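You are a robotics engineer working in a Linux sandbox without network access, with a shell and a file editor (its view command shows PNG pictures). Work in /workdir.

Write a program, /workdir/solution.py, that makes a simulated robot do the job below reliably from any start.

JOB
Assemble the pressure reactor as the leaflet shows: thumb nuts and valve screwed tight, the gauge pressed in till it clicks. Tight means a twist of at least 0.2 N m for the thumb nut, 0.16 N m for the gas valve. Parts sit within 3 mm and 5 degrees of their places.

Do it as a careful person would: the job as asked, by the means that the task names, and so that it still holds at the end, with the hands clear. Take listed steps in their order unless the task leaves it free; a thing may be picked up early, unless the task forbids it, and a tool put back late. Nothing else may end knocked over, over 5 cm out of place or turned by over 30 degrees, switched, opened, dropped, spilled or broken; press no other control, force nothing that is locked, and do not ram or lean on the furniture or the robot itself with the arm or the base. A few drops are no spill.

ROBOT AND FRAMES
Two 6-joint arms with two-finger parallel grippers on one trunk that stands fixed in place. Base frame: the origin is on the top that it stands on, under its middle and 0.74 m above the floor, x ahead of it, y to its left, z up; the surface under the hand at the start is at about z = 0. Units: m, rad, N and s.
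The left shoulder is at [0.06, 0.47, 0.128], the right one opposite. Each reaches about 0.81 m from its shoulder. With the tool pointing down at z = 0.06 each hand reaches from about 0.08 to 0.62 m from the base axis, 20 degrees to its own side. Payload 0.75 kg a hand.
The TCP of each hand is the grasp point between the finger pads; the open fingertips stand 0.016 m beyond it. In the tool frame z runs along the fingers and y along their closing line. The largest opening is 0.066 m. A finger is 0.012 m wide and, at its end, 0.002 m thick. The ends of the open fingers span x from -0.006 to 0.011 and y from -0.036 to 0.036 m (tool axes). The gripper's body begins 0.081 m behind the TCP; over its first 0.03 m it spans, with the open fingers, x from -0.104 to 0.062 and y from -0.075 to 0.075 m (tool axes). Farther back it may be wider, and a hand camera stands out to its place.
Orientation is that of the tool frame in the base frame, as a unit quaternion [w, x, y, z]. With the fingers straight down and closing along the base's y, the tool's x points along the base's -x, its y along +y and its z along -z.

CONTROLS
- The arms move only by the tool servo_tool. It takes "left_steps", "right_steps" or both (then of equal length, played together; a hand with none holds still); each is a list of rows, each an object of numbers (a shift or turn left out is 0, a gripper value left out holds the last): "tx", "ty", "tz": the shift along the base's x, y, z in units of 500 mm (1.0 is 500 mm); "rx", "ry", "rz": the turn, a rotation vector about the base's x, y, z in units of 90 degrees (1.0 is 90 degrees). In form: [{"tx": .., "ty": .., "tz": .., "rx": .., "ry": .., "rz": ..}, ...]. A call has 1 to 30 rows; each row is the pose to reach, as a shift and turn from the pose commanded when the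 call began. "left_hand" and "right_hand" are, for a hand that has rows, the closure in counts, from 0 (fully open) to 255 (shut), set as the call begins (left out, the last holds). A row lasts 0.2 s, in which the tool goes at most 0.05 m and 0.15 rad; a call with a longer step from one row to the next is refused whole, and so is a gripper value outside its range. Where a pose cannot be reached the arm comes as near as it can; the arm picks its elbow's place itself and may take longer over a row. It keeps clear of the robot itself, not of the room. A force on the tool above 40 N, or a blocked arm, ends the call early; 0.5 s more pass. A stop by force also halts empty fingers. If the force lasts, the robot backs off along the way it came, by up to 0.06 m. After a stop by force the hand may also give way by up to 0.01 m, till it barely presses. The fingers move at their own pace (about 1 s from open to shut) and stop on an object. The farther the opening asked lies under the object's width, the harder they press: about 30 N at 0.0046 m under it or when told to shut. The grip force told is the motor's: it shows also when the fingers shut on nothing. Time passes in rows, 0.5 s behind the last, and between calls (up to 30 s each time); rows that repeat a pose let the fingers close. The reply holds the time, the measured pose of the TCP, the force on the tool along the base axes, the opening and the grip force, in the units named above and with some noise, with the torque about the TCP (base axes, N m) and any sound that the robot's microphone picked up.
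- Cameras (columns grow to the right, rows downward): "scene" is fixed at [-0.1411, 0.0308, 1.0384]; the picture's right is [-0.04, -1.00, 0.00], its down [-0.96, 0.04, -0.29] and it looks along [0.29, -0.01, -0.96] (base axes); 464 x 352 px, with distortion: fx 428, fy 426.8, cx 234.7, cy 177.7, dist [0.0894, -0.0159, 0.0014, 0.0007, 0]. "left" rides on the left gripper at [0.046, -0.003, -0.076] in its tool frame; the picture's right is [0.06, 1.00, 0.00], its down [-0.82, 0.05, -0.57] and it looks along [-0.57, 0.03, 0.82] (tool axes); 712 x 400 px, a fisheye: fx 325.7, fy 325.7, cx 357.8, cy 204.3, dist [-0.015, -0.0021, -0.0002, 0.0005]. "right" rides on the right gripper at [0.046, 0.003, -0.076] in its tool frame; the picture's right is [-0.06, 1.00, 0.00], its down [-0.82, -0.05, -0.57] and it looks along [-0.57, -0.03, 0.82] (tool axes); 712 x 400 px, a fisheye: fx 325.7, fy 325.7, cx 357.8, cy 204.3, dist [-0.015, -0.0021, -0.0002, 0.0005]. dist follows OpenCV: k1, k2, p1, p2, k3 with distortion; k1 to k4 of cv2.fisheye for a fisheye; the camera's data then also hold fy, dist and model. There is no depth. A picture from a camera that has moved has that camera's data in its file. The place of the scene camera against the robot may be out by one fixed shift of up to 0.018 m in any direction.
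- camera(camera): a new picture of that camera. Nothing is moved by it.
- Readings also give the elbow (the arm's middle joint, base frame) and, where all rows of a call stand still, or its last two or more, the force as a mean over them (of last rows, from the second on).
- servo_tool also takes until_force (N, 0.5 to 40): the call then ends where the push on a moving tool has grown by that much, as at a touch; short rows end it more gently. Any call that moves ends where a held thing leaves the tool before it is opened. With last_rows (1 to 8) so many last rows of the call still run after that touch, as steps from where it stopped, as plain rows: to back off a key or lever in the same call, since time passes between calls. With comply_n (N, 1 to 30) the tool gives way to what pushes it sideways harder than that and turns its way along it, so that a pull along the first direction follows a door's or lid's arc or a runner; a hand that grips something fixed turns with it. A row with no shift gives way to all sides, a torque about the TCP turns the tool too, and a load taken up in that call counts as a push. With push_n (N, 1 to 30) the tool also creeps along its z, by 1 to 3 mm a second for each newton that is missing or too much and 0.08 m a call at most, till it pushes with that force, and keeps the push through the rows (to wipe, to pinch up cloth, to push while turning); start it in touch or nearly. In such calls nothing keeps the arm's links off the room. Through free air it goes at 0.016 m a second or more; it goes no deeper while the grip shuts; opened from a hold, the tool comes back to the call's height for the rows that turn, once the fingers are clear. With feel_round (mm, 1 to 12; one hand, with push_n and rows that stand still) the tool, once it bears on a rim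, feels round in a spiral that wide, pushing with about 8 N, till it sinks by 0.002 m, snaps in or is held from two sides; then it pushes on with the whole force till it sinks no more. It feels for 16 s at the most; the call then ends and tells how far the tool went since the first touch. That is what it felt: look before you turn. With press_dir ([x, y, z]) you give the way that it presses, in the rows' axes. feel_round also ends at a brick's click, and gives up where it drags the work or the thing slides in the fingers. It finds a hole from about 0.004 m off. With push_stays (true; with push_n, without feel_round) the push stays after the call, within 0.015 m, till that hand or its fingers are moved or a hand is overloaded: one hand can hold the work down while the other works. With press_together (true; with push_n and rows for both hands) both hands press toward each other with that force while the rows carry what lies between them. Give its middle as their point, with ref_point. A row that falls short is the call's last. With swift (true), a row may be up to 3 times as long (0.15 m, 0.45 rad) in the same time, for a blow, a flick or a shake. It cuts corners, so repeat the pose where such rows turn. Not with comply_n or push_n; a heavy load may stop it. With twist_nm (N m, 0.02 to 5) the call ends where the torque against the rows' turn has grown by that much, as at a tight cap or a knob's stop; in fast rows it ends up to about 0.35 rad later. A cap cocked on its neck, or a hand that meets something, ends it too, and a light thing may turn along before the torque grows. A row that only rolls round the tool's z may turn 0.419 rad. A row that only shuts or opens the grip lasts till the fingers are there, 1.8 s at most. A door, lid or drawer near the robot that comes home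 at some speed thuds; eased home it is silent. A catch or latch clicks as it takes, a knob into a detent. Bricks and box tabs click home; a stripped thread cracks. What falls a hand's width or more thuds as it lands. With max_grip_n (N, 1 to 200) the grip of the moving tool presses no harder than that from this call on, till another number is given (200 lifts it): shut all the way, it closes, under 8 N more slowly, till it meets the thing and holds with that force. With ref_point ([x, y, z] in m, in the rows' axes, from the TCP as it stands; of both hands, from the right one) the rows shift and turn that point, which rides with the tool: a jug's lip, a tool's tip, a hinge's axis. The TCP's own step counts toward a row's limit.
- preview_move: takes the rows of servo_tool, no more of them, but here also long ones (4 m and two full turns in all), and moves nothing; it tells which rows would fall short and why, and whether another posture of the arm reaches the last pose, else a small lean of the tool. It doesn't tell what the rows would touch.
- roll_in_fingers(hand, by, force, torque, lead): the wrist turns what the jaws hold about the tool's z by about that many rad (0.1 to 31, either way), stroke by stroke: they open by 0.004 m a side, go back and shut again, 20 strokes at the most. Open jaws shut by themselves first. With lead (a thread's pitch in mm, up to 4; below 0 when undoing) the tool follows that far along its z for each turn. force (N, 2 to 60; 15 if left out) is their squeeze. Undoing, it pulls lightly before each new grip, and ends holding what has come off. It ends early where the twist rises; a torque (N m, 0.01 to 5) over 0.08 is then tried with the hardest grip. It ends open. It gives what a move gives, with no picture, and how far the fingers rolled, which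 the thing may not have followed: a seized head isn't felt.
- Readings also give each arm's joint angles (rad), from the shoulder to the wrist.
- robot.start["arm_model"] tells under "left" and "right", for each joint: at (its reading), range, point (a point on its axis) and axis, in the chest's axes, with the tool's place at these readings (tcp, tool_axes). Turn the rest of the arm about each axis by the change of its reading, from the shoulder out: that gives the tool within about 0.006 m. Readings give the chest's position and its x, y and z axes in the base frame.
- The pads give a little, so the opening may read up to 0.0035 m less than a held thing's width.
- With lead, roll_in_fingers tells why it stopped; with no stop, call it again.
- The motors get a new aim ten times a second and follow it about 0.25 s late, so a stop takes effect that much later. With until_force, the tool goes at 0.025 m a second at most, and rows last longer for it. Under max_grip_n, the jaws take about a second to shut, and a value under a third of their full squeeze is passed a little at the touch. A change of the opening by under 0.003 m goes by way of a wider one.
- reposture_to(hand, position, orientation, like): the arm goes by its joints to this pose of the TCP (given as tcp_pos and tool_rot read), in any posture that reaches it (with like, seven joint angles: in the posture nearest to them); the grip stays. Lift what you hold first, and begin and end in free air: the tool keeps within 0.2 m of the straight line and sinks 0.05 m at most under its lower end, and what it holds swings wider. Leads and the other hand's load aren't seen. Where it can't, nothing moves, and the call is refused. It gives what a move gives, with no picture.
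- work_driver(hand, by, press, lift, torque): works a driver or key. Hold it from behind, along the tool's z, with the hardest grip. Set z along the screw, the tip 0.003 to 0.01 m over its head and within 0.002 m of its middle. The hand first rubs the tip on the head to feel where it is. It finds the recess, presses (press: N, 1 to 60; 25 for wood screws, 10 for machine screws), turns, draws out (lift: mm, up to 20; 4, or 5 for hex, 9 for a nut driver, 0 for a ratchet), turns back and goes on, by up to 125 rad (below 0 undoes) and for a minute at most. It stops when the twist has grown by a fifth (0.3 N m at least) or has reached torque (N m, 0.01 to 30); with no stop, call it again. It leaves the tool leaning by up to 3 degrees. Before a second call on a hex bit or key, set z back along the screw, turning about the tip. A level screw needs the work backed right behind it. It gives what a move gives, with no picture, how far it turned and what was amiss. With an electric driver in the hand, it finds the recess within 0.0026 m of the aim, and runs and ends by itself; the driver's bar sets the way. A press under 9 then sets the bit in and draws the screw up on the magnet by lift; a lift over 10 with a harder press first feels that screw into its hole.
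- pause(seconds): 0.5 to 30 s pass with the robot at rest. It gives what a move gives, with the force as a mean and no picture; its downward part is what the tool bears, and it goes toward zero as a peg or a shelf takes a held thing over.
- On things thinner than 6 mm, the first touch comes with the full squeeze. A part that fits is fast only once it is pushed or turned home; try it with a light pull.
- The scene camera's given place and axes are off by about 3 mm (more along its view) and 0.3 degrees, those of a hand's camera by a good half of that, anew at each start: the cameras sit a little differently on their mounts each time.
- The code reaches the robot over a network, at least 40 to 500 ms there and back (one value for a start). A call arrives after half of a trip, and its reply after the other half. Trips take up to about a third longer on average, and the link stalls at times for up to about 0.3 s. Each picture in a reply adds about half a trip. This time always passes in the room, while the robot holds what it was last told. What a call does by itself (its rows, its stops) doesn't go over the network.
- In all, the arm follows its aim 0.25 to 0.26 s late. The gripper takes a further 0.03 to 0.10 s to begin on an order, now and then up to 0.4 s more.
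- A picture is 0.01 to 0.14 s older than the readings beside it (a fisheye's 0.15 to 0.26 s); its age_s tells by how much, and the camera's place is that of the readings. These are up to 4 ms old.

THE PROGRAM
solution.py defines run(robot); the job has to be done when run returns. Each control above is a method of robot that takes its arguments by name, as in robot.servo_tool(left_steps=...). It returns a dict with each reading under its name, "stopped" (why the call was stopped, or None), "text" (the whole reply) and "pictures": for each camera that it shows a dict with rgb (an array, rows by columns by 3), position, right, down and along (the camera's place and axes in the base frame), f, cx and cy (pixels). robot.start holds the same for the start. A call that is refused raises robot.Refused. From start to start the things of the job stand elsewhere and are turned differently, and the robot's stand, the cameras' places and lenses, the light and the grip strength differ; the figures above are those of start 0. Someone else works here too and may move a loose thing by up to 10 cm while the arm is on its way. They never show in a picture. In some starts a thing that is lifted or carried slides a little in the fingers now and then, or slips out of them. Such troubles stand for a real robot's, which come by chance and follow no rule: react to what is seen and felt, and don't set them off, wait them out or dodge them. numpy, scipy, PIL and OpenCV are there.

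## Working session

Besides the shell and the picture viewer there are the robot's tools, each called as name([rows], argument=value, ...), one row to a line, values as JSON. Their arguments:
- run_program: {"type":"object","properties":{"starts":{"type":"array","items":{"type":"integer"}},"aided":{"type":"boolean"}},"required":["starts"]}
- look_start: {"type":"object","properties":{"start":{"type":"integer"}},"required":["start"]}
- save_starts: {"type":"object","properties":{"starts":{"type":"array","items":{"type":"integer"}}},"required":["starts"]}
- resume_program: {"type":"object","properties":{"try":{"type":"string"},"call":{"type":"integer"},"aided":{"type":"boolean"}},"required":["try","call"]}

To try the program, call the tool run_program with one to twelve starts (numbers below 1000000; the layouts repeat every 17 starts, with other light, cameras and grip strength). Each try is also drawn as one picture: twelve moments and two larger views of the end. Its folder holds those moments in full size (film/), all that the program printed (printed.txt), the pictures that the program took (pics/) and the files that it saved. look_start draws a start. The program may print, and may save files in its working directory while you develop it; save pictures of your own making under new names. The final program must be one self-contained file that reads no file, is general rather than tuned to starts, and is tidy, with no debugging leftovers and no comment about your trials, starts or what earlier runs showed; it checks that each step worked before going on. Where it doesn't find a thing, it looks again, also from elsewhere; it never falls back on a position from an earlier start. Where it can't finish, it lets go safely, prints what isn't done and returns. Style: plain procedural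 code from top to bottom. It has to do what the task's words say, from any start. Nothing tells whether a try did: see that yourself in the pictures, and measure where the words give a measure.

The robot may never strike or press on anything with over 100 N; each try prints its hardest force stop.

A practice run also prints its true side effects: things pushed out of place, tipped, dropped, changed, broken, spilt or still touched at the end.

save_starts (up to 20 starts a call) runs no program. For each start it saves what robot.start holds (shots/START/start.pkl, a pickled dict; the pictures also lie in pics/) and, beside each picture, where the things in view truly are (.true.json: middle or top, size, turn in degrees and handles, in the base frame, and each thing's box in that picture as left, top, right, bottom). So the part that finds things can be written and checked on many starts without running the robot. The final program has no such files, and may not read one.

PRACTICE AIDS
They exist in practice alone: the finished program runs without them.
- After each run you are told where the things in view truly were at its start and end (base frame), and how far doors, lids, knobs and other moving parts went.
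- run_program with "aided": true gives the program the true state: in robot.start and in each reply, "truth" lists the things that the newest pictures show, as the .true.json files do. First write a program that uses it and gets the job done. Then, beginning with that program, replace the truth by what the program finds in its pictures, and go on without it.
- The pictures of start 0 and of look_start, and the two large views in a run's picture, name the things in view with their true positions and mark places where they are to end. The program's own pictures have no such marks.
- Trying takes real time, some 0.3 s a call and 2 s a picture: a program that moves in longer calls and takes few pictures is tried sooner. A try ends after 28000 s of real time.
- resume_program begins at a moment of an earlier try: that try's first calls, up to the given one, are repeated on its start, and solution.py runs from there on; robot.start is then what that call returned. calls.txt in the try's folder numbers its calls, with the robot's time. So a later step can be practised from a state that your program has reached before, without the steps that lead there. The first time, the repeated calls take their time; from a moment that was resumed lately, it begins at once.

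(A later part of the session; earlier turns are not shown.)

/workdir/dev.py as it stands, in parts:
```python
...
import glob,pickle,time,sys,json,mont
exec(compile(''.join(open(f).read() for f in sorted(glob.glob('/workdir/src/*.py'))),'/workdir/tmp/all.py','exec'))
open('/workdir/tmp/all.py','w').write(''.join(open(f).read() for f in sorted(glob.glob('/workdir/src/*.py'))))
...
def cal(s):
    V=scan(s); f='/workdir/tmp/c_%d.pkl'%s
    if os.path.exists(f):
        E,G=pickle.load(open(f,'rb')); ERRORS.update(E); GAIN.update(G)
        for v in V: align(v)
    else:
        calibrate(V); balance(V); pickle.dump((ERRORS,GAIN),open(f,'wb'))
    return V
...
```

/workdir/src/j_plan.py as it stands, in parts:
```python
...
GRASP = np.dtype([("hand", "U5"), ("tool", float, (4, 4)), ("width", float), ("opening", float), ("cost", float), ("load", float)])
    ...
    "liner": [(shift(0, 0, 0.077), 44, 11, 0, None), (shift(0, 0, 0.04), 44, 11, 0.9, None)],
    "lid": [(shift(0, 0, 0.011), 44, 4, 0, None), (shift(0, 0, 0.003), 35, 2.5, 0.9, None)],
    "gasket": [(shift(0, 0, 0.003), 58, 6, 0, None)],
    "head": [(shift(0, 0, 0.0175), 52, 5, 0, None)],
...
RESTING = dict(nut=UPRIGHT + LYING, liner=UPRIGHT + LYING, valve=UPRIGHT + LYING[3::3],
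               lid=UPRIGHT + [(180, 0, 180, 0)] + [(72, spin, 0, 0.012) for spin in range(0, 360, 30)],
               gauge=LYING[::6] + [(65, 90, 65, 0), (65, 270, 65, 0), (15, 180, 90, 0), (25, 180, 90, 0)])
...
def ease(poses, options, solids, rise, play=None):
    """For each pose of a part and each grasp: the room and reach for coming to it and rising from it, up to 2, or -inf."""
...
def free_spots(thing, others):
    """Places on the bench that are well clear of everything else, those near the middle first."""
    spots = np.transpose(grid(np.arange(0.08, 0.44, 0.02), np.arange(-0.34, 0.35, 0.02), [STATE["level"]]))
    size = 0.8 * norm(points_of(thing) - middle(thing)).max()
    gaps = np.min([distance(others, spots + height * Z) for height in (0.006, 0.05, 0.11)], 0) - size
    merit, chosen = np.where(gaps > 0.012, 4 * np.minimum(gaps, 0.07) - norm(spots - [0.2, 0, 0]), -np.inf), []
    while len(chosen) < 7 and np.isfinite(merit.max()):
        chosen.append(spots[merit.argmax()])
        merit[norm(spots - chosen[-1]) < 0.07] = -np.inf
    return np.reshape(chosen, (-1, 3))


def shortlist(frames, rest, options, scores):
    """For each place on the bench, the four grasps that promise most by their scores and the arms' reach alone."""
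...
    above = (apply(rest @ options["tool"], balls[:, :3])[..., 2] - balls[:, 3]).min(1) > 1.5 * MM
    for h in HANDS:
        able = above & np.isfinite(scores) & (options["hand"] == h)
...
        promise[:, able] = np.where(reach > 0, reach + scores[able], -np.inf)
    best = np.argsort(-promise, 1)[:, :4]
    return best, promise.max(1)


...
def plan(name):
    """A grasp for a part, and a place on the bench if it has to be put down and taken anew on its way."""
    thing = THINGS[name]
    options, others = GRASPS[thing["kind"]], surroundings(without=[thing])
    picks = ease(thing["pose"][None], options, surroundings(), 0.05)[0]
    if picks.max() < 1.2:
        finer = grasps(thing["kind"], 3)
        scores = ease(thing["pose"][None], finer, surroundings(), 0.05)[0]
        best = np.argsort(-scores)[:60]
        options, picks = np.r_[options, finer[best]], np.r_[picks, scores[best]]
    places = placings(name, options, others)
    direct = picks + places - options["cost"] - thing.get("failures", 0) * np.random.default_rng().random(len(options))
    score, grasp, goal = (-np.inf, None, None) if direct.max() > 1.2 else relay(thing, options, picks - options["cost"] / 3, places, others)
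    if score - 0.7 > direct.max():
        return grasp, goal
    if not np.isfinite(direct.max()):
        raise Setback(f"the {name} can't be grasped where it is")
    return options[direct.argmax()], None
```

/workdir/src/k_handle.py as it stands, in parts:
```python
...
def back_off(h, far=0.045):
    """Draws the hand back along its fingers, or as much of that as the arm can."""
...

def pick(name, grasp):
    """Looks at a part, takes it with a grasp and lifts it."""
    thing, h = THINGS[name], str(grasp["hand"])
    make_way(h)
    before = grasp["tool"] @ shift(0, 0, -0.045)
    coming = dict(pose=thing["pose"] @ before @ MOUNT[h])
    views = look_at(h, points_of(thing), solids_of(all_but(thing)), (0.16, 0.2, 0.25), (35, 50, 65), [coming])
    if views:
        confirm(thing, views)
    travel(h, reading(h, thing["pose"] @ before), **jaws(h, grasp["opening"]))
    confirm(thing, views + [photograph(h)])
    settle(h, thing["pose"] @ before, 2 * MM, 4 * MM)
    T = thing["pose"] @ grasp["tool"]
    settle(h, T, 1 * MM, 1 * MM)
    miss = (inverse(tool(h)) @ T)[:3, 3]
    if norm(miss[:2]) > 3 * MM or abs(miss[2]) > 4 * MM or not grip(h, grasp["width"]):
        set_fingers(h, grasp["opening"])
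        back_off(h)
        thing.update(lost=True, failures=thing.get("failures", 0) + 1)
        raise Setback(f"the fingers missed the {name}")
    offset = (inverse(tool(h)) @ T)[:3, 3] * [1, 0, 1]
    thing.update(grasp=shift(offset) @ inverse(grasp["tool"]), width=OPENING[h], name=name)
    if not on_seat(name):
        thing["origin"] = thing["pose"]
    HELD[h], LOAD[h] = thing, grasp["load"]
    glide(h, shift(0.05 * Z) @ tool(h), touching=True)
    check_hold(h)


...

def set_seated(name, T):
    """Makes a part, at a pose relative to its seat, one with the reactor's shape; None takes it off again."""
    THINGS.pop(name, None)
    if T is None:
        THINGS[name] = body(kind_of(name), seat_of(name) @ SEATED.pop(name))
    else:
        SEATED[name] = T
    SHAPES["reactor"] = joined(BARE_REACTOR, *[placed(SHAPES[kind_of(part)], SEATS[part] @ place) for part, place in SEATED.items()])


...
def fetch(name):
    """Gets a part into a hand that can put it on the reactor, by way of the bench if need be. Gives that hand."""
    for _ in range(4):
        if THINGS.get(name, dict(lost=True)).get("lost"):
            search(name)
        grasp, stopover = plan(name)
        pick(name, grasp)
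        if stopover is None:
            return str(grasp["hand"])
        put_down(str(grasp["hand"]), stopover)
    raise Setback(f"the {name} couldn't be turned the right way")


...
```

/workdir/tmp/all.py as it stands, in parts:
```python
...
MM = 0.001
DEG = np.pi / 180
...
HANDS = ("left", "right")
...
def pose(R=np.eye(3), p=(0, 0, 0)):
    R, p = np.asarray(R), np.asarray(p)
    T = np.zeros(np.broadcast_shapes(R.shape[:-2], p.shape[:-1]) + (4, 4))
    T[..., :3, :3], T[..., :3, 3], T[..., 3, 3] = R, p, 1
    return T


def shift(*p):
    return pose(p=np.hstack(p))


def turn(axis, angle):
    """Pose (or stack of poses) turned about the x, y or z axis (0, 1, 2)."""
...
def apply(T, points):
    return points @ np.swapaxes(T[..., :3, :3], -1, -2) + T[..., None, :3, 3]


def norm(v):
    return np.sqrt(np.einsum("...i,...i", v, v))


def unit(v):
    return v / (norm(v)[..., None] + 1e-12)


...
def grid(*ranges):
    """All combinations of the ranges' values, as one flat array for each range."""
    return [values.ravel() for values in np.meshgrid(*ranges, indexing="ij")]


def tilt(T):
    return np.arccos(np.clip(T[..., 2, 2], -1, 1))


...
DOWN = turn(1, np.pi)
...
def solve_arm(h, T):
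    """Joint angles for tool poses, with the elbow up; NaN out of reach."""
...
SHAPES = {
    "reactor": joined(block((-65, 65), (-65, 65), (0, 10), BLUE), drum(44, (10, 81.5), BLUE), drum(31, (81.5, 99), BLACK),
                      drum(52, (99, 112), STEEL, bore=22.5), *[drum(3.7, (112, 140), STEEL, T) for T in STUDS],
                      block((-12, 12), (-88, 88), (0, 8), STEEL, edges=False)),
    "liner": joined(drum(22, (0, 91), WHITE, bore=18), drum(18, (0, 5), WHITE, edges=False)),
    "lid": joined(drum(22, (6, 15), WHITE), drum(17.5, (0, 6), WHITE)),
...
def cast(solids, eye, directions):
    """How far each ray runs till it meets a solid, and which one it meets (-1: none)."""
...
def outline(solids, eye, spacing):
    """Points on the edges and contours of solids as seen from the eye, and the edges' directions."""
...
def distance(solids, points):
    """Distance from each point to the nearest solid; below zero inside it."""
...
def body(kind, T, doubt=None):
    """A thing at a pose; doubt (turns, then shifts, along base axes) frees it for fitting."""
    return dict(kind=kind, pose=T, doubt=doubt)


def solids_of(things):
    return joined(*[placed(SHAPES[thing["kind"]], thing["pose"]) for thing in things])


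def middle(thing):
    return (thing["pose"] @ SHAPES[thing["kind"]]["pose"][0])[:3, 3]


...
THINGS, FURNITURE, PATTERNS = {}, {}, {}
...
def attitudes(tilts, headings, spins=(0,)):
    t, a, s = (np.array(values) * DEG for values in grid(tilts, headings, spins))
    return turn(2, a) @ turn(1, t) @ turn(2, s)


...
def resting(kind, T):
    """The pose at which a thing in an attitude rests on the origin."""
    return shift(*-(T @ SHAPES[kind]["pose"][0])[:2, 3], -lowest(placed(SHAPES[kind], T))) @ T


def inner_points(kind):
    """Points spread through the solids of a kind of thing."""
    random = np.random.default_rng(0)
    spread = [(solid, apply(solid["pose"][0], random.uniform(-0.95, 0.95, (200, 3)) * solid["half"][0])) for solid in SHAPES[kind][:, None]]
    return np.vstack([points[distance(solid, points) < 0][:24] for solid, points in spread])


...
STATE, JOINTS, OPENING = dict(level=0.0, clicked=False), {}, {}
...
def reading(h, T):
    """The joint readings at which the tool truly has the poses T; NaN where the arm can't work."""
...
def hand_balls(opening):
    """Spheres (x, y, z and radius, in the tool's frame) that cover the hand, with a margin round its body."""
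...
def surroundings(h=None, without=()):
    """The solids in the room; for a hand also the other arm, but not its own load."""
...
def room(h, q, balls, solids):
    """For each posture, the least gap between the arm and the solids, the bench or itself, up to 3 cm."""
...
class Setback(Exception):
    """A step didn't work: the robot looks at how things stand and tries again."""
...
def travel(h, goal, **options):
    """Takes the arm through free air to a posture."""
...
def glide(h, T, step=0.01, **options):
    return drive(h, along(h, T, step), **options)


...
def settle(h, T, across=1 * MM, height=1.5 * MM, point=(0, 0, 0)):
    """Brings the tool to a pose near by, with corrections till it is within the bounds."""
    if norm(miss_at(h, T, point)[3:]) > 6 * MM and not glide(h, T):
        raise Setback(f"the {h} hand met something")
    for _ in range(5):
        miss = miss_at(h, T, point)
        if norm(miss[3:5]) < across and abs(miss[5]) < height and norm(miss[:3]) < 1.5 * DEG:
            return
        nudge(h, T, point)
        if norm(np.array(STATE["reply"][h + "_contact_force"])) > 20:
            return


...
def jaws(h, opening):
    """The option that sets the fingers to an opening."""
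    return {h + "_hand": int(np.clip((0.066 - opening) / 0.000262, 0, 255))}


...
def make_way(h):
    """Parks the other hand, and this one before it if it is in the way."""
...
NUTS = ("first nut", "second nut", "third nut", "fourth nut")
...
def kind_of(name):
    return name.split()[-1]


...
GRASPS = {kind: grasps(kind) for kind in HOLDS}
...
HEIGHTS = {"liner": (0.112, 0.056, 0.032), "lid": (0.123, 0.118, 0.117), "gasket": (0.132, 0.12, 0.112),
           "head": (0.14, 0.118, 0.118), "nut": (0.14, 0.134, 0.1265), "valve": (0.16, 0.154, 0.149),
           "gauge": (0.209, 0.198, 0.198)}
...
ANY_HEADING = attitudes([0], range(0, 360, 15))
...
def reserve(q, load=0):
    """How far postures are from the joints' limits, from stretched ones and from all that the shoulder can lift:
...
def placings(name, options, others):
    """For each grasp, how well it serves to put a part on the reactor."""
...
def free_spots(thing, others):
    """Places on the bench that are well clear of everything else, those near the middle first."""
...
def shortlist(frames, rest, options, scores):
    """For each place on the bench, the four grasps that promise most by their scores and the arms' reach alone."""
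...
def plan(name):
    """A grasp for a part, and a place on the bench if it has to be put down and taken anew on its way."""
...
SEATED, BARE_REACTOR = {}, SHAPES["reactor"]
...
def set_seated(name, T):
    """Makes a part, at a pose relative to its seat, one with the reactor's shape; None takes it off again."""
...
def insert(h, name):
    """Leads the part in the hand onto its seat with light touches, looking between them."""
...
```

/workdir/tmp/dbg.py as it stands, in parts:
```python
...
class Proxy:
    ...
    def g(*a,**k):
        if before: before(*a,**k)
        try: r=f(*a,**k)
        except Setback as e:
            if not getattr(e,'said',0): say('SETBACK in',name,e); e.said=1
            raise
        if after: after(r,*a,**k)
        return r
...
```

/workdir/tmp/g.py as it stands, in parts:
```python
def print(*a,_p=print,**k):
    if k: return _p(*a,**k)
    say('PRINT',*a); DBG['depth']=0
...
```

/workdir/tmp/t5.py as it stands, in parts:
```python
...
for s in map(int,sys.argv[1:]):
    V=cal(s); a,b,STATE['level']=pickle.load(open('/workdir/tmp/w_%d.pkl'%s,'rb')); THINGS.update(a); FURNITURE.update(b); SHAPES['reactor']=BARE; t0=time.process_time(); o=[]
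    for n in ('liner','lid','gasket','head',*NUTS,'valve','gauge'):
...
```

```bash
cd /workdir && cat > tmp/t18.py <<'EOF'
import sys; sys.path.insert(0,'/workdir')
from dev import *
NAT=dict(liner=[(0,0),(90,0),(90,0),(90,0)],lid=[(0,0),(0,0),(180,0)],gasket=[(0,0)],head=[(0,0)],nut=[(0,0),(180,0),(90,0),(77,0),(77,0)],valve=[(90,90),(90,180),(90,270),(0,0)],gauge=[(90,0),(90,180),(65,90),(65,270),(65,90)])
rng=np.random.default_rng(int(sys.argv[1]))
def surface(t):
    S=solids_of([t]); return np.vstack([outline(S,middle(t)+e,.02)[0] for e in (.1*Z+.03*X,.1*Y+.01*Z,.1*X+.01*Z)])
for s in map(int,sys.argv[2:]):
    V=cal(s); a,b,STATE['level']=pickle.load(open('/workdir/tmp/w_%d.pkl'%s,'rb')); THINGS.update(a); FURNITURE.update(b); SEATED.clear(); SHAPES['reactor']=BARE_REACTOR
    for n in ('liner','lid','gasket','head',*NUTS,'valve','gauge'):
        t=THINGS.pop(n); k=kind_of(n); p0=middle(t)[:2]; p1=THINGS['reactor']['pose'][:2,3]; O=surroundings()
        for _ in range(300):
            tl,sp=NAT[k][rng.integers(len(NAT[k]))]; p=p0+(p1-p0)*rng.random()+rng.normal(0,.04,2)
            for z in (STATE['level'],.0125):
                t['pose']=shift(*p,z)@turn(2,rng.random()*6.283)@resting(k,attitudes([tl],[0],[sp])[0]); P=surface(t); g=distance(O,P).min()
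                if g>0: break
            if g>0 and (z<.01 or distance(O,np.array([[*p,.009]]))[0]<0): break
        THINGS[n]=t; o=[]; st=pickle.dumps((THINGS,FURNITURE,SHAPES['reactor'],STATE['level'])); ok=False
        for it in range(4):
            try: g_,goal=plan(n)
            except Setback as e: o.append('**'); break
            o.append('%s%d/%d'%(g_['hand'][0],g_['width']*1e3,tilt(g_['tool']@DOWN)/DEG)+('' if goal is None else '>%d'%round(tilt(goal)/DEG)))
            if goal is None: ok=True; break
            a_=round(tilt(goal)/DEG)
            if k=='lid' and a_==72: goal=shift(*goal[:2,3],STATE['level'])
            if k=='gauge' and a_ in(15,25): goal=shift(*middle(body(k,goal))[:2],STATE['level'])@turn(2,np.arctan2(goal[1,2],goal[0,2]))@resting(k,attitudes([90],[0],[180])[0])
            t['pose']=goal
        print('OK  ' if ok else 'FAIL',s,k,(tl,sp),(p*1e3).round(),'z%d gap %d'%(z*1e3,g*1e3),'react',(p1*1e3).round(),' '.join(o),flush=True)
        if not ok: open('/workdir/tmp/fail_%s_%d_%s.pkl'%(sys.argv[1],s,n.replace(' ','_')),'wb').write(st)
        set_seated(n,shift(0,0,HEIGHTS[k][2] if k!='nut' else .134)@turn(2,-90*DEG*(k=='valve')))
EOF
(timeout 570 python tmp/t18.py 1 102 103 104 105 106 107 108 109 110 > tmp/o1.txt 2>&1 & timeout 570 python tmp/t18.py 2 111 112 113 114 115 116 117 118 119 > tmp/o2.txt 2>&1; wait; cat tmp/o1.txt tmp/o2.txt | grep -v "^OK"; cat tmp/o1.txt tmp/o2.txt | awk '{print $1,$3}' | sort | uniq -c; cat tmp/o1.txt tmp/o2.txt | grep ">" | grep OK | cut -c1-130)
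```

```text
FAIL 102 gasket (0, 0) [190.  64.] z-2 gap 2 react [233. -55.] **
FAIL 102 nut (90, 0) [159. -55.] z-2 gap 0 react [233. -55.] **
FAIL 103 lid (180, 0) [350. 108.] z-1 gap 30 react [292.  -9.] l35/168>180 r35/168>180 r35/168>180 r35/168>180
FAIL 103 gasket (0, 0) [168. 101.] z-1 gap 17 react [292.  -9.] **
FAIL 104 gasket (0, 0) [191. 225.] z12 gap 0 react [288.  88.] **
FAIL 104 head (0, 0) [337.  55.] z12 gap -11 react [288.  88.] **
FAIL 105 lid (180, 0) [351.  40.] z0 gap 0 react [332. -63.] l35/168>180 l35/168>180 l35/168>180 l35/168>180
FAIL 105 gasket (0, 0) [433. -59.] z0 gap 7 react [332. -63.] **
FAIL 106 gasket (0, 0) [209. 183.] z-1 gap 0 react [285.  91.] **
FAIL 108 lid (180, 0) [72. -9.] z0 gap 4 react [233. -60.] **
FAIL 108 gasket (0, 0) [185.  46.] z0 gap 0 react [233. -60.] **
FAIL 111 gasket (0, 0) [215.  98.] z12 gap 0 react [292.  -8.] **
FAIL 112 lid (180, 0) [149. 259.] z0 gap 23 react [283. -62.] l35/168>180 r35/168>180 r35/168>180 r35/168>180
FAIL 112 gasket (0, 0) [212.  90.] z12 gap 1 react [283. -62.] **
FAIL 113 lid (180, 0) [91. 82.] z0 gap 55 react [235.  39.] l35/168>180 l35/168>180 l35/168>180 l35/168>180
FAIL 113 gasket (0, 0) [189. 151.] z0 gap 12 react [235.  39.] **
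FAIL 113 nut (90, 0) [290.   9.] z12 gap 2 react [235.  39.] **
FAIL 113 nut (77, 0) [178.  29.] z12 gap 1 react [235.  39.] **
FAIL 115 lid (180, 0) [281. 322.] z0 gap 74 react [338. -55.] l35/168>180 r35/168>180 r35/168>180 r35/168>180
FAIL 115 gasket (0, 0) [327. 117.] z12 gap 0 react [338. -55.] **
FAIL 116 gasket (0, 0) [152.  36.] z-1 gap 4 react [236. -60.] **
FAIL 116 nut (180, 0) [ 214. -203.] z12 gap 2 react [236. -60.] r16/144>90 r16/144>90 r16/144>90 r16/144>90
FAIL 117 lid (180, 0) [500. 231.] z2 gap 60 react [328. -10.] l35/168>180 l35/168>180 l35/168>180 l35/168>180
FAIL 117 gasket (0, 0) [184.  66.] z2 gap 19 react [328. -10.] **
FAIL 118 gasket (0, 0) [127. 163.] z12 gap 0 react [233.  -9.] **
     13 FAIL gasket
      1 FAIL head
      7 FAIL lid
      4 FAIL nut
      3 OK gasket
     15 OK gauge
     15 OK head
      9 OK lid
     16 OK liner
     60 OK nut
     15 OK valve
OK   102 nut (180, 0) [282.  85.] z-2 gap 4 react [233. -55.] l16/131>90 l25/84>90 l25/35
OK   102 nut (77, 0) [ 255. -176.] z-2 gap 2 react [233. -55.] r31/90>90 l31/90>90 l25/35
OK   103 nut (77, 0) [318. -72.] z12 gap 2 react [292.  -9.] r16/96>90 l25/35
OK   103 nut (180, 0) [130. -77.] z-1 gap 58 react [292.  -9.] r16/144>90 l25/35
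OK   103 nut (180, 0) [242.  35.] z12 gap 3 react [292.  -9.] l16/132>90 l25/35
OK   103 valve (90, 270) [ 345. -190.] z-1 gap 7 react [292.  -9.] r18/104>90 r18/35
OK   103 gauge (65, 270) [ 219. -287.] z-1 gap 4 react [292.  -9.] r21/47>65 l21/35
OK   104 nut (77, 0) [477. 197.] z0 gap 24 react [288.  88.] l16/96>90 l25/35
OK   104 gauge (65, 90) [347.  39.] z12 gap 2 react [288.  88.] r15/104>65 r21/47
OK   105 head (0, 0) [322. 106.] z12 gap 0 react [332. -63.] l52/0>0 r52/0
OK   105 nut (180, 0) [ 245. -173.] z0 gap 22 react [332. -63.] r16/131>90 l25/35
OK   105 gauge (65, 270) [ 330. -214.] z0 gap 22 react [332. -63.] r21/59>65 l21/59
OK   106 liner (90, 0) [391.  98.] z-1 gap 2 react [285.  91.] l44/116>90 l44/35
OK   106 valve (90, 90) [303.  31.] z12 gap 3 react [285.  91.] r18/119>90 l18/35
OK   107 nut (180, 0) [251. -61.] z12 gap 3 react [284. -10.] r16/119>90 r25/47
OK   107 valve (90, 90) [378. -34.] z0 gap 9 react [284. -10.] r18/106>90 r25/83
OK   108 liner (90, 0) [405. 141.] z0 gap 23 react [233. -60.] l44/107>90 l44/35
OK   108 nut (90, 0) [293.  15.] z0 gap 3 react [233. -60.] l25/107>90 l25/47
OK   109 nut (180, 0) [185. -24.] z0 gap 22 react [285. -61.] r16/119>90 l25/35
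OK   109 nut (90, 0) [344. -91.] z12 gap 0 react [285. -61.] r16/107>90 l25/35
OK   111 gauge (65, 90) [254.  51.] z12 gap 1 react [292.  -8.] l49/52>65 r21/24
OK   112 liner (90, 0) [323.  77.] z0 gap 12 react [283. -62.] l44/107>90 l44/35
OK   112 nut (90, 0) [ 367. -128.] z0 gap 5 react [283. -62.] r31/90>90 r25/47
OK   112 nut (180, 0) [239.  35.] z0 gap 16 react [283. -62.] l16/119>90 l25/35
OK   112 gauge (90, 0) [ 385. -139.] z0 gap 13 react [283. -62.] r49/49>65 r21/47
OK   113 liner (90, 0) [299. 122.] z0 gap 3 react [235.  39.] l44/96>90 l44/35
OK   113 nut (90, 0) [177. -60.] z0 gap 21 react [235.  39.] l16/91>90 l25/35
OK   113 gauge (90, 0) [140.  15.] z0 gap 5 react [235.  39.] l49/135>90 l49/49
OK   114 nut (180, 0) [ 205. -324.] z1 gap 10 react [239. -11.] r16/144>90 r25/59
OK   114 nut (90, 0) [257. -96.] z1 gap 1 react [239. -11.] r16/120>90 r25/47
OK   114 nut (77, 0) [336. -43.] z1 gap 22 react [239. -11.] r25/76>90 r25/47
OK   114 valve (90, 90) [99. -9.] z1 gap 32 react [239. -11.] l18/104>90 l18/47
OK   114 gauge (65, 90) [333. 175.] z1 gap 27 react [239. -11.] l21/60>65 r21/24
OK   115 nut (90, 0) [ 292. -106.] z12 gap 1 react [338. -55.] r31/90>90 r25/35
OK   115 nut (180, 0) [273. -18.] z12 gap 1 react [338. -55.] r16/119>90 l25/35
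OK   115 gauge (90, 0) [ 326. -185.] z0 gap 15 react [338. -55.] r49/55>15 r49/41
OK   116 nut (77, 0) [175. -92.] z12 gap 2 react [236. -60.] r31/90>90 l25/35
OK   117 nut (77, 0) [426. -68.] z2 gap 11 react [328. -10.] r16/96>90 r25/35
OK   117 nut (90, 0) [321. -89.] z12 gap 0 react [328. -10.] r31/90>90 r25/47
```

```bash
cd /workdir && python - <<'EOF'
def sub(f,a,b,n=1):
    s=open('src/'+f).read(); assert s.count(a)>=1,(f,a); assert n==0 or s.count(a)==n,(f,a,s.count(a)); open('src/'+f,'w').write(s.replace(a,b))
sub('j_plan.py','(shift(0, 0, 0.003), 35, 2.5, 0.9, None)]','(shift(0, 0, 0.007), 44, 4, 0.6, None)]')
sub('j_plan.py','"gasket": [(shift(0, 0, 0.003), 58, 6, 0, None)]','"gasket": [(shift(0, 0, 0.003), 58, 6, 0, None), (shift(0, 0, 0.003), 58, 2.5, 0.6, None)]')
sub('j_plan.py','(72, spin, 0, 0.012)','(72, spin, 0, 0.03)')
sub('j_plan.py','''    picks = ease(thing["pose"][None], options, surroundings(), 0.05)[0]
''','''    brushing = (shift(2.5 * MM * Z) @ thing["pose"])[None]  # the fingertips may brush what the part lies on
    picks = ease(brushing, options, surroundings(), 0.05)[0]
''')
sub('j_plan.py','scores = ease(thing["pose"][None], finer,','scores = ease(brushing, finer,')
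EOF
cat > tmp/t19.py <<'EOF'
import sys; sys.path.insert(0,'/workdir')
from dev import *
def load(f):
    w=f[:-4].split('_'); s=int(w[2]); n=' '.join(w[3:]); cal(s); a,b,SHAPES['reactor'],STATE['level']=pickle.load(open(f,'rb')); THINGS.update(a); FURNITURE.update(b); return s,n
if __name__=='__main__':
  for f in sys.argv[1:]:
    s,n=load(f); t=THINGS[n]; k=t['kind']; o=[]; p=middle(t)
    for it in range(3):
        try: g_,goal=plan(n)
        except Setback as e: o.append('**'); break
        o.append('%s%d/%d'%(g_['hand'][0],g_['width']*1e3,tilt(g_['tool']@DOWN)/DEG)+('' if goal is None else '>%d %s'%(round(tilt(goal)/DEG),(goal[:2,3]*1e3).round())))
        if goal is None: break
        a_=round(tilt(goal)/DEG)
        if k=='lid' and a_==72: goal=shift(*goal[:2,3],STATE['level'])
        t['pose']=goal
    print(s,n,(p*1e3).round(),' '.join(o),flush=True)
EOF
(python tmp/t19.py tmp/fail_1_* > tmp/o1.txt 2>&1 & python tmp/t19.py tmp/fail_2_* > tmp/o2.txt 2>&1; wait; cat tmp/o1.txt tmp/o2.txt)
```

```text
102 gasket [190.  64.   1.] r58/0
102 third nut [159. -55.  10.] **
103 gasket [168. 101.   2.] l58/0
103 lid [350. 108.   3.] l44/144>72 [93. 87.] l44/11
104 gasket [191. 225.  16.] l58/0
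104 head [337.  55.  17.] **
105 gasket [433. -59.   3.] **
105 lid [351.  40.   4.] l44/156>180 [ 80. 120.] l44/144>72 [ 85. -71.] r44/11
106 gasket [209. 183.   2.] l58/11
108 gasket [185.  46.   2.] r58/11
108 lid [72. -9.  4.] **
111 gasket [215.  98.  16.] l58/11
112 gasket [212.  90.  16.] **
112 lid [149. 259.   4.] l44/144>72 [365. 109.] l44/24
113 gasket [189. 151.   4.] l58/11
113 lid [91. 82.  5.] l44/144>72 [130. 160.] l44/0
113 second nut [290.   9.  25.] **
113 third nut [178.  29.  26.] **
115 gasket [327. 117.  16.] l58/24
115 lid [281. 322.   5.] l44/144>72 [230.  43.] r44/0
116 first nut [ 214. -203.   19.] r16/144>90 [ 88. -82.] r16/107>90 [ 88. -82.] r16/107>90 [ 88. -82.]
116 gasket [152.  36.   2.] r58/0
117 gasket [184.  66.   6.] r58/11
117 lid [500. 231.   7.] l44/144>72 [115.  69.] r44/11
118 gasket [127. 163.  16.] l58/11
```

```bash
cd /workdir && python - <<'EOF'
import sys; sys.path.insert(0,'tmp')
from t19 import *
s,n=load('tmp/fail_2_116_first_nut.pkl'); t=THINGS[n]; O=GRASPS['nut']; others=surroundings(without=[t])
pl=placings(n,O,others); sl=(tilt(O['tool']@DOWN)/DEG).round()
for h in HANDS:
    for w in (.0252,.016):
        m=(O['hand']==h)&(abs(O['width']-w)<1e-4); print(h,w,[(int(a),round(pl[m&(sl==a)].max(),2)) for a in np.unique(sl[m]) if a<110])
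print(free_spots(t,others)); print({k:(middle(v)*1e3).round() for k,v in THINGS.items()},STATE['level'])
EOF
```

```text
left 0.0252 [(0, np.float64(-inf)), (12, np.float64(2.0)), (24, np.float64(2.0)), (36, np.float64(2.0)), (48, np.float64(2.0)), (60, np.float64(2.0)), (72, np.float64(2.0)), (84, np.float64(2.0)), (96, np.float64(2.0)), (108, np.float64(2.0))]
left 0.016 [(72, np.float64(2.0)), (84, np.float64(1.83)), (96, np.float64(1.3)), (108, np.float64(-inf))]
right 0.0252 [(0, np.float64(2.0)), (12, np.float64(2.0)), (24, np.float64(2.0)), (36, np.float64(2.0)), (48, np.float64(2.0)), (60, np.float64(2.0)), (72, np.float64(2.0)), (84, np.float64(-inf)), (96, np.float64(-inf)), (108, np.float64(-inf))]
right 0.016 [(72, np.float64(-inf)), (84, np.float64(-inf)), (96, np.float64(-inf)), (108, np.float64(-inf))]
[[ 0.1  -0.06 -0.  ]
 [ 0.2   0.06 -0.  ]
 [ 0.4   0.16 -0.  ]
 [ 0.08  0.08 -0.  ]
 [ 0.34  0.04 -0.  ]
 [ 0.4   0.24 -0.  ]
 [ 0.24  0.32 -0.  ]]
{'reactor': array([236., -60.,   5.]), 'leaflet': array([ 463., -135.,  132.]), 'first board': array([192., 172.,   4.]), 'second board': array([ 206., -265.,    4.]), 'stand': array([128., 189.,  19.]), 'second nut': array([ 356., -145.,   23.]), 'third nut': array([ 193., -369.,   23.]), 'fourth nut': array([ 141., -160.,   23.]), 'valve': array([152.,  18.,  30.]), 'gauge': array([   6., -330.,   23.]), 'first nut': array([ 214., -203.,   19.])} -0.0012280457900301538
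```

```bash
cd /workdir && sed -i 's/best = np.argsort(-promise, 1)\[:, :4\]/best = np.argsort(-promise, 1)[:, :42:3]/; s/For each place on the bench, the four grasps that promise most by their scores and the arms. reach alone./For each place on the bench, a spread of the grasps that promise most by their scores and the arms'"'"' reach alone./' src/j_plan.py && python - <<'EOF'
import sys; sys.path.insert(0,'tmp')
from t19 import *
s,n=load('tmp/fail_2_116_first_nut.pkl'); t=THINGS[n]
for it in range(3):
    t0=time.process_time(); g,goal=plan(n); print(g['hand'],g['width'],tilt(g['tool']@DOWN)/DEG,None if goal is None else goal[:3,3],time.process_time()-t0)
    if goal is None: break
    t['pose']=goal
O=GRASPS['nut']
s,n=load('tmp/fail_2_116_first_nut.pkl'); t=THINGS[n]
pk=ease((shift(.0025*Z)@t['pose'])[None],O,surroundings(),.05)[0]; print([(str(o['hand']),round(o['width']*1e3),round(tilt(o['tool']@DOWN)/DEG),round(p,2)) for o,p in zip(O,pk) if p>0][::15])
EOF
sed -n '/^def shortlist/,$p' src/j_plan.py
```

```text
right 0.016 144.00000000000003 [ 0.09 -0.08  0.01] 24.845519378
right 0.016 107.99999999999999 [ 0.08 -0.06  0.01] 12.501047669000002
right 0.0252 96.0 [0.09 0.06 0.01] 12.539868015000003
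[('right', 25, 168, np.float64(0.99)), ('right', 25, 156, np.float64(1.27)), ('right', 25, 144, np.float64(1.22)), ('right', 25, 132, np.float64(1.22)), ('right', 25, 156, np.float64(1.25)), ('right', 25, 168, np.float64(1.33)), ('right', 25, 180, np.float64(1.45)), ('right', 25, 168, np.float64(1.56)), ('right', 25, 156, np.float64(1.56)), ('right', 25, 132, np.float64(1.46)), ('right', 25, 144, np.float64(1.49)), ('right', 25, 156, np.float64(1.23)), ('right', 25, 168, np.float64(1.56)), ('right', 25, 180, np.float64(1.56)), ('right', 16, 168, np.float64(1.99)), ('right', 16, 156, np.float64(1.11)), ('right', 16, 132, np.float64(1.8)), ('right', 16, 132, np.float64(1.79)), ('right', 16, 144, np.float64(1.82)), ('right', 16, 156, np.float64(1.3)), ('right', 16, 168, np.float64(1.99)), ('right', 16, 180, np.float64(2.0)), ('right', 16, 168, np.float64(1.56)), ('right', 16, 156, np.float64(1.56)), ('right', 16, 132, np.float64(0.89)), ('right', 16, 120, np.float64(1.45)), ('right', 16, 144, np.float64(1.57)), ('right', 16, 156, np.float64(1.19)), ('right', 16, 168, np.float64(1.56)), ('right', 16, 180, np.float64(1.56))]
def shortlist(frames, rest, options, scores):
    """For each place on the bench, a spread of the grasps that promise most by their scores and the arms' reach alone."""
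    balls, promise = hand_balls(options["width"].min() + 9 * MM), np.full((len(frames), len(options)), -np.inf)
    above = (apply(rest @ options["tool"], balls[:, :3])[..., 2] - balls[:, 3]).min(1) > 1.5 * MM
    for h in HANDS:
        able = above & np.isfinite(scores) & (options["hand"] == h)
        reach = reserve(solve_arm(h, shift(0.03 * Z) @ frames[:, None] @ rest @ options["tool"][able]), options["load"][0])
        promise[:, able] = np.where(reach > 0, reach + scores[able], -np.inf)
    best = np.argsort(-promise, 1)[:, :42:3]
    return best, promise.max(1)


def relay(thing, options, picks, places, others):
    """The grasp and the place on the bench by which a part gets nearest to being put on the reactor, and their score."""
    kind, spots, ideas = thing["kind"], free_spots(thing, others), []
    places, frames = places - options["cost"], (pose(p=spots)[:, None] @ ANY_HEADING).reshape(-1, 4, 4)
    for lean, spin, toppled, drop in RESTING.get(kind, UPRIGHT):
        release, rest = (resting(kind, T) for T in attitudes([lean, toppled], [0], [spin]))
        first, there = shortlist(frames, shift(drop * Z) @ release, options, picks)
        second, onward = shortlist(frames, rest, options, places)
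        order = np.argsort(-np.minimum(there, 2) - np.maximum(onward, -3))
        ideas += [(frames[k] @ shift(drop * Z) @ release, frames[k] @ rest, first[k], second[k], 0.5 * (lean != toppled))
                  for k in order[:60:4] if np.isfinite(there[k])]
    best = (-np.inf, None, None)
    for goal, end, first, second, cost in ideas:
        there = np.minimum(picks[first] + ease(goal[None], options[first], others, 0.04)[0], 2.5)
        onward = (places[second] + ease(end[None], options[second], others, 0.05)[0]).max()
        score = min(there.max(), onward) if np.isfinite(onward) else there.max() - 9 + (end[2, 2] > thing["pose"][2, 2] + 0.3)
        if score - cost > best[0]:
            best = (score - cost, options[first[there.argmax()]], goal)
    return best


def plan(name):
    """A grasp for a part, and a place on the bench if it has to be put down and taken anew on its way."""
    thing = THINGS[name]
    options, others = GRASPS[thing["kind"]], surroundings(without=[thing])
    brushing = (shift(2.5 * MM * Z) @ thing["pose"])[None]  # the fingertips may brush what the part lies on
    picks = ease(brushing, options, surroundings(), 0.05)[0]
    if picks.max() < 1.2:
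        finer = grasps(thing["kind"], 3)
        scores = ease(brushing, finer, surroundings(), 0.05)[0]
        best = np.argsort(-scores)[:60]
        options, picks = np.r_[options, finer[best]], np.r_[picks, scores[best]]
    places = placings(name, options, others)
    direct = picks + places - options["cost"] - thing.get("failures", 0) * np.random.default_rng().random(len(options))
    score, grasp, goal = (-np.inf, None, None) if direct.max() > 1.2 else relay(thing, options, picks - options["cost"] / 3, places, others)
    if score - 0.7 > direct.max():
        return grasp, goal
    if not np.isfinite(direct.max()):
        raise Setback(f"the {name} can't be grasped where it is")
    return options[direct.argmax()], None
```

```bash
cd /workdir && python - <<'EOF'
import sys; sys.path.insert(0,'tmp')
from t19 import *
s,n=load('tmp/fail_2_116_first_nut.pkl'); t=THINGS[n]; O=GRASPS['nut']; others=surroundings(without=[t])
pk=ease((shift(.0025*Z)@t['pose'])[None],O,surroundings(),.05)[0]-O['cost']/3; pl=placings(n,O,others)-O['cost']
spots=free_spots(t,others); frames=(pose(p=spots)[:, None] @ ANY_HEADING).reshape(-1, 4, 4)
d=lambda o:'%s%d/%d'%(o['hand'][0],o['width']*1e3,round(tilt(o['tool']@DOWN)/DEG))
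for spin in (0,180):
    rest=resting('nut',attitudes([90],[0],[spin])[0])
    f,th=shortlist(frames,rest,O,pk); s2,on=shortlist(frames,rest,O,pl)
    order=np.argsort(-np.minimum(th,2)-np.maximum(on,-3))
    for k in order[:60:4]:
        g=frames[k]@rest; a=ease(g[None],O[f[k]],others,.04)[0]; b=ease(g[None],O[s2[k]],others,.05)[0]
        print(spin,k//24,k%24*15,round(th[k],2),round(on[k],2),d(O[f[k][0]]),'%.2f'%(a+pk[f[k]]).max(),d(O[s2[k][0]]),d(O[s2[k][-1]]),'%.2f'%(b+pl[s2[k]]).max())
EOF
```

```text
0 0 0 0.95 2.25 r16/120 -inf r25/36 l25/84 -inf
0 0 180 0.95 2.25 r16/120 -inf r25/36 l25/84 -inf
0 0 300 0.95 2.25 r16/120 -inf r25/36 l25/96 -inf
0 0 330 0.95 2.25 r16/120 -inf r25/36 l25/84 1.00
0 3 120 0.95 2.25 r16/120 -inf l25/36 l25/96 2.58
0 1 135 0.91 2.2 r16/120 -inf l25/36 l25/96 1.06
0 3 150 0.8 2.25 r16/120 -inf l25/36 l25/84 2.22
0 1 330 0.81 2.13 r16/120 -inf r25/36 l25/72 -inf
0 3 105 0.95 1.95 r16/120 -inf l25/36 l16/84 1.52
0 1 120 0.95 1.81 r16/120 -inf l25/36 l25/96 1.09
0 2 60 0.36 2.25 r16/132 -inf l25/36 l25/84 2.00
0 4 60 0.28 2.25 r16/120 -inf l25/36 l25/84 2.04
0 0 270 0.8 1.67 r16/120 -inf r25/36 l16/72 -inf
0 1 105 0.95 1.5 r16/120 -inf l25/36 l16/84 1.14
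0 0 255 0.59 1.83 r16/120 -inf r25/36 r25/72 1.75
180 0 0 -inf 2.25 l25/168 -inf r25/36 l25/84 -inf
180 0 60 -inf 2.25 l25/168 -inf l25/36 r25/72 -inf
180 0 120 -inf 1.95 l25/168 -inf l25/36 r25/60 -inf
180 0 180 -inf 2.25 l25/168 -inf r25/36 l25/84 -inf
180 0 240 -inf 2.19 l25/168 -inf r25/36 l25/96 2.46
180 0 300 -inf 2.25 l25/168 -inf r25/36 l25/96 -inf
180 1 0 -inf 2.25 l25/168 -inf l25/36 r25/60 1.64
180 1 60 -inf 2.25 l25/168 -inf l25/36 l25/60 2.20
180 1 120 -inf 1.81 l25/168 -inf l25/36 l25/96 1.09
180 1 180 -inf 2.25 l25/168 -inf l25/36 l25/84 1.81
180 1 240 -inf 1.77 l25/168 -inf l25/48 l25/60 -inf
180 1 300 -inf 2.25 l25/168 -inf r25/36 l25/96 -inf
180 2 0 -inf 1.74 l25/168 -inf l25/60 l16/72 -inf
180 2 60 -inf 2.25 l25/168 -inf l25/36 l25/84 2.04
180 2 120 -inf 1.95 l25/168 -inf l25/36 l25/96 2.06
```

```bash
cd /workdir && python - <<'EOF'
import sys; sys.path.insert(0,'tmp')
from t19 import *
s,n=load('tmp/fail_2_116_first_nut.pkl'); t=THINGS[n]; O=GRASPS['nut']; others=surroundings(without=[t])
pk=ease((shift(.0025*Z)@t['pose'])[None],O,surroundings(),.05)[0]-O['cost']/3
spots=free_spots(t,others); frames=(pose(p=spots)[:, None] @ ANY_HEADING).reshape(-1, 4, 4)
d=lambda o:'%s%d/%d'%(o['hand'][0],o['width']*1e3,round(tilt(o['tool']@DOWN)/DEG))
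rest=resting('nut',attitudes([90],[0],[0])[0]); f,th=shortlist(frames,rest,O,pk)
for k in (0,12,3*24+8,24+9,2*24+4):
    o=O[f[k][0]]; T=frames[k]@rest@o['tool']; h=str(o['hand']); q=reading(h,np.array([T,T@shift(0,0,-.02),T@shift(0,0,-.045),shift(.04*Z)@T]))
    print(k,d(o),pk[f[k]][:4],T[:3,2],T[:3,1],reserve(q),room(h,q,hand_balls(o['opening']),others)*1e3,room(h,q,hand_balls(o['opening']),others[:0])*1e3)
for spin in range(0,360,30):
    rest=resting('nut',attitudes([90],[0],[spin])[0]); f,th=shortlist(frames,rest,O,pk); k=th.argmax(); print(spin,th.max().round(2),d(O[f[k][0]]),[(ease((frames[j]@rest)[None],O[f[j]],others,.04)[0]+pk[f[j]]).max().round(1).item() for j in np.argsort(-th)[:24:2]])
EOF
```

```text
0 r16/120 [-0.05 -0.39  -inf  -inf] [ 0.5   0.22 -0.84] [ 0.   -0.97 -0.26] [1. 1. 1. 1.] [-35.64 -20.85 -10.63  -4.4 ] [ 1.15 17.88 30.   30.  ]
12 r16/120 [-0.05 -0.39  -inf  -inf] [-0.5  -0.22 -0.84] [ 0.    0.97 -0.26] [1. 1. 1. 1.] [-46.95 -45.83 -41.51 -46.53] [ 1.15 17.88 30.   30.  ]
80 r16/120 [-0.05 -0.39  -inf  -inf] [-0.44  0.32 -0.84] [ 0.84  0.48 -0.26] [1. 1. 1. 1.] [-43.6  -41.81 -44.44 -37.74] [ 1.15 17.88 30.   30.  ]
33 r16/120 [-0.05 -0.39  -inf  -inf] [-0.51  0.2  -0.84] [ 0.68  0.68 -0.26] [0.84 0.89 0.94 1.  ] [-34.45 -32.67 -21.8  -19.29] [ 1.15 17.88 30.   30.  ]
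52 r16/132 [-0.3 -inf -inf -inf] [ 0.17  0.68 -0.72] [-0.84  0.48  0.26] [0.53 0.57 0.53 0.71] [-20.65 -10.98   1.11  -0.7 ] [ 3.07 17.43 30.   30.  ]
0 0.95 r16/120 [-inf, -inf, -inf, -inf, -inf, -inf, -inf, -inf, -inf, -inf, -inf, -inf]
30 1.66 r16/144 [-inf, -inf, 1.5, -inf, -inf, -inf, -inf, -inf, -inf, -inf, -inf, -inf]
60 1.77 r16/120 [-inf, 1.1, 1.8, -inf, -inf, -inf, -inf, -inf, -inf, -inf, -inf, -inf]
90 1.79 r16/120 [-inf, 1.6, -inf, -inf, -inf, -inf, -inf, -inf, -inf, -inf, -inf, -inf]
120 1.66 r16/144 [-inf, 1.6, 2.2, -inf, -inf, -inf, -inf, -inf, -inf, -inf, -inf, -inf]
150 -inf l25/168 [-inf, -inf, -inf, -inf, -inf, -inf, -inf, -inf, -inf, -inf, -inf, -inf]
180 -inf l25/168 [-inf, -inf, -inf, -inf, -inf, -inf, -inf, -inf, -inf, -inf, -inf, -inf]
210 -inf l25/168 [-inf, -inf, -inf, -inf, -inf, -inf, -inf, -inf, -inf, -inf, -inf, -inf]
240 -inf l25/168 [-inf, -inf, -inf, -inf, -inf, -inf, -inf, -inf, -inf, -inf, -inf, -inf]
270 1.71 r16/132 [-inf, -inf, 1.6, -inf, -inf, -inf, -inf, -inf, -inf, -inf, -inf, -inf]
300 1.79 r16/120 [-inf, -inf, -inf, -inf, -inf, -inf, -inf, -inf, -inf, -inf, -inf, -inf]
330 1.76 r16/120 [-inf, -inf, -inf, -inf, -inf, -inf, -inf, -inf, -inf, -inf, -inf, -inf]
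```

```bash
cd /workdir && python - <<'EOF'
def sub(f,a,b,n=1):
    s=open('src/'+f).read(); assert s.count(a)>=1,(f,a); assert n==0 or s.count(a)==n,(f,a,s.count(a)); open('src/'+f,'w').write(s.replace(a,b))
def between(f,a,b,new):
    s=open('src/'+f).read(); i=s.index(a); j=s.index(b,i) if b else len(s); open('src/'+f,'w').write(s[:i]+new+s[j:])
between('j_plan.py','def shortlist(','\n\ndef relay','''def rough_gaps(solids, points):
    """Distances from points to the solids, looked up in a coarse grid."""
    cells, where = np.unique(np.round(points / 0.02 + 64).astype(int) @ [128 * 128, 128, 1], return_inverse=True)
    return distance(solids, (np.transpose(np.unravel_index(cells, (128,) * 3)) - 64) * 0.02)[where].reshape(points.shape[:-1])


def shortlist(frames, rest, options, scores, solids):
    """For each place on the bench, the grasps that promise most by their scores, the reach and the rough room."""
    balls, promise = hand_balls(options["width"].min() + 9 * MM), np.full((len(frames), len(options)), -np.inf)
    above = (apply(rest @ options["tool"], balls[:, :3])[..., 2] - balls[:, 3]).min(1) > 1.5 * MM
    bulk = balls[[-22, -13, -12, -11, -6, -5, -3, -1]]
    for h in HANDS:
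        able = np.flatnonzero(above & np.isfinite(scores) & (options["hand"] == h))
        tools = frames[:, None] @ rest @ options["tool"][able]
        reach = reserve(solve_arm(h, shift(0.03 * Z) @ tools), options["load"][0])
        f, k = np.nonzero(reach > 0)
        gaps = (rough_gaps(solids, apply(tools[f, k], bulk[:, :3])) - bulk[:, 3]).min(1)
        promise[f, able[k]] = np.where(gaps > 0, reach[f, k] + scores[able[k]] + np.minimum(gaps / 0.03, 1) - 1, -np.inf)
    return np.argsort(-promise, 1)[:, :20:2], promise.max(1)
''')
sub('j_plan.py','shift(drop * Z) @ release, options, picks)','shift(drop * Z) @ release, options, picks, others)')
sub('j_plan.py','shortlist(frames, rest, options, places)','shortlist(frames, rest, options, places, others)')
sub('j_plan.py','for k in order[:60:4] if np.isfinite(there[k])]','for k in order[:20:2] if np.isfinite(there[k])]')
sub('j_plan.py','len(chosen) < 7','len(chosen) < 10')
EOF
cat > tmp/x.py <<'EOF'
import sys; sys.path.insert(0,'tmp')
from t19 import *
import resource
print((hand_balls(.03)[[-22, -13, -12, -11, -6, -5, -3, -1]]*1e3).round().tolist())
s,n=load('tmp/fail_2_116_first_nut.pkl'); t=THINGS[n]
for it in range(3):
    t0=time.process_time(); g,goal=plan(n); print(g['hand'],g['width'],tilt(g['tool']@DOWN)/DEG,None if goal is None else goal[:3,3],time.process_time()-t0,resource.getrusage(0).ru_maxrss/1e3)
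    if goal is None: break
    t['pose']=goal
EOF
python tmp/x.py;  python tmp/t19.py tmp/fail_*lid* tmp/fail_*102_third*
```

```text
[[-13.0, -56.0, -94.0, 30.0], [11.0, 56.0, -94.0, 30.0], [-93.0, -12.0, -116.0, 40.0], [-93.0, -12.0, -162.0, 40.0], [-55.0, 12.0, -116.0, 40.0], [-55.0, 12.0, -162.0, 40.0], [52.0, 0.0, -125.0, 36.0], [0.0, 0.0, -200.0, 52.0]]
right 0.016 119.99999999999996 [ 0.06 -0.14  0.01] 17.406324531 259.648
right 0.0252 71.99999999999999 None 1.4490805820000006 259.648
103 lid [350. 108.   3.] l44/144>72 [93. 87.] l44/11
105 lid [351.  40.   4.] l44/168>180 [ 80. 240.] l44/144>72 [ 70. 123.] r44/11
108 lid [72. -9.  4.] **
112 lid [149. 259.   4.] l44/144>72 [383. 190.] l44/24
113 lid [91. 82.  5.] l44/144>72 [130. 160.] l44/0
115 lid [281. 322.   5.] l44/144>72 [213. -33.] r44/0
117 lid [500. 231.   7.] l44/144>72 [ 70. 123.] l44/11
102 third nut [159. -55.  10.] **
```

```bash
cd /workdir && python - <<'EOF'
def sub(f,a,b,n=1):
    s=open('src/'+f).read(); assert s.count(a)>=1,(f,a); assert n==0 or s.count(a)==n,(f,a,s.count(a)); open('src/'+f,'w').write(s.replace(a,b))
def between(f,a,b,new):
    s=open('src/'+f).read(); i=s.index(a); j=s.index(b,i) if b else len(s); open('src/'+f,'w').write(s[:i]+new+s[j:])
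sub('j_plan.py','''    if not np.isfinite(direct.max()):
        raise Setback(f"the {name} can't be grasped where it is")
    return options[direct.argmax()], None
''','''    return options[direct.argmax()] if np.isfinite(direct.max()) else None, None


def plan_drag(name):
    """A hand, its pose with the shut fingertips on top of a part, and a shift that draws the part toward free bench."""
    thing, others = THINGS[name], surroundings(without=[THINGS[name]])
    points, eye = apply(thing["pose"], inner_points(thing["kind"])), middle(thing) + Z
    tops = eye + unit(points - eye) * cast(solids_of([thing]), eye, unit(points - eye))[0][:, None]
    tops = tops[tops[:, 2] > tops[:, 2].max() - 2 * MM]
    crest = tops[np.argmax(distance(others, tops + 0.03 * Z) - 0.9 * norm(tops - tops.mean(0)))]
    ways = 0.05 * turn(2, np.arange(0, 360, 20) * DEG)[:, :3, 0]
    tools = shift(crest) @ attitudes([0, 15, 30, 45], range(0, 360, 30), range(0, 360, 45)) @ DOWN @ shift(0, 0, -0.016)
    options = np.array([(h, T, 0, 0, 0, 0) for h in HANDS for T in tools], GRASP)
    scores = ease(pose(p=np.vstack([0 * X, ways])), options, others, 0.04)
    open_way = np.min([distance(others, points + share * ways[:, None] + 2 * MM * Z) for share in (0.2, 0.5, 1)], (0, 2)) > -MM
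    gain = np.where(open_way, 40 * distance(others, crest + ways + 0.03 * Z), -np.inf)
    merit = np.minimum(scores[:1], scores[1:]) + gain[:, None] - tilt(options["tool"] @ DOWN) + 0.3 * np.random.default_rng().random(scores[1:].shape)
    if not np.isfinite(merit.max()):
        raise Setback(f"the {name} can't be reached where it is")
    way, option = np.unravel_index(merit.argmax(), merit.shape)
    return str(options["hand"][option]), options["tool"][option], ways[way]
''')
sub('j_plan.py','''"""A grasp for a part, and a place''','''"""A grasp for a part (None if there is none), and a place''')
sub('k_handle.py','''def set_seated(''','''def dislodge(name):
    """Draws a part that can't be grasped where it lies out into the open."""
    h, T, way = plan_drag(name)
    make_way(h)
    travel(h, reading(h, T @ shift(0, 0, -0.045)), **jaws(h, 2 * MM))
    THINGS[name]["lost"] = True
    settle(h, shift(5 * MM * Z) @ T)
    glide(h, shift(-4 * MM * Z) @ T, 3 * MM, touching=True) and glide(h, shift(way - 4 * MM * Z) @ T, 5 * MM, touching=True)
    back_off(h)


def set_seated(''')
sub('k_handle.py','''        pick(name, grasp)
        if stopover''','''        if grasp is None:
            dislodge(name)
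            continue
        pick(name, grasp)
        if stopover''')
sub('k_handle.py','''    for _ in range(4):
        if THINGS.get''','''    for _ in range(5):
        if THINGS.get''')
sub('k_handle.py','''    glide(h, shift(-4 * MM * Z) @ T, 3 * MM, touching=True) and glide(h, shift(way - 4 * MM * Z) @ T, 5 * MM, touching=True)
''','''    if glide(h, shift(-4 * MM * Z) @ T, 3 * MM, touching=True):
        glide(h, shift(way - 4 * MM * Z) @ T, 5 * MM, touching=True)
''')
EOF
cat > tmp/x.py <<'EOF'
import sys; sys.path.insert(0,'tmp')
from t19 import *
for f in sys.argv[1:]:
    s,n=load(f); t=THINGS[n]; o=[]
    for it in range(4):
        g,goal=plan(n)
        if g is None:
            t0=time.process_time()
            try: h,T,w=plan_drag(n)
            except Setback as e: o.append('**'); break
            o.append('drag %s lean %d way %s cpu %.0f'%(h,tilt(T@DOWN)/DEG,(w*1e3).round(),time.process_time()-t0)); t['pose']=shift(.8*w)@t['pose']; continue
        o.append('%s%d/%d'%(g['hand'][0],g['width']*1e3,tilt(g['tool']@DOWN)/DEG)+('' if goal is None else '>')); break
    print(s,n,o,flush=True)
EOF
python tmp/x.py tmp/fail_1_108_lid* tmp/fail_*102_third* tmp/fail_1_105_gasket* tmp/fail_2_112_gasket* tmp/fail_2_113*nut*
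```

```text
108 lid ['drag right lean 14 way [ 9. 49.  0.] cpu 6', 'l44/156>']
102 third nut ['drag right lean 44 way [-47. -17.   0.] cpu 7', 'r16/83>']
105 gasket ['**']
112 gasket ['drag left lean 0 way [-38. -32.   0.] cpu 6', 'r58/0']
113 second nut ['drag right lean 45 way [ 38. -32.   0.] cpu 7', 'r25/35']
113 third nut ['drag left lean 29 way [-38.  32.   0.] cpu 9', 'l25/24']
```

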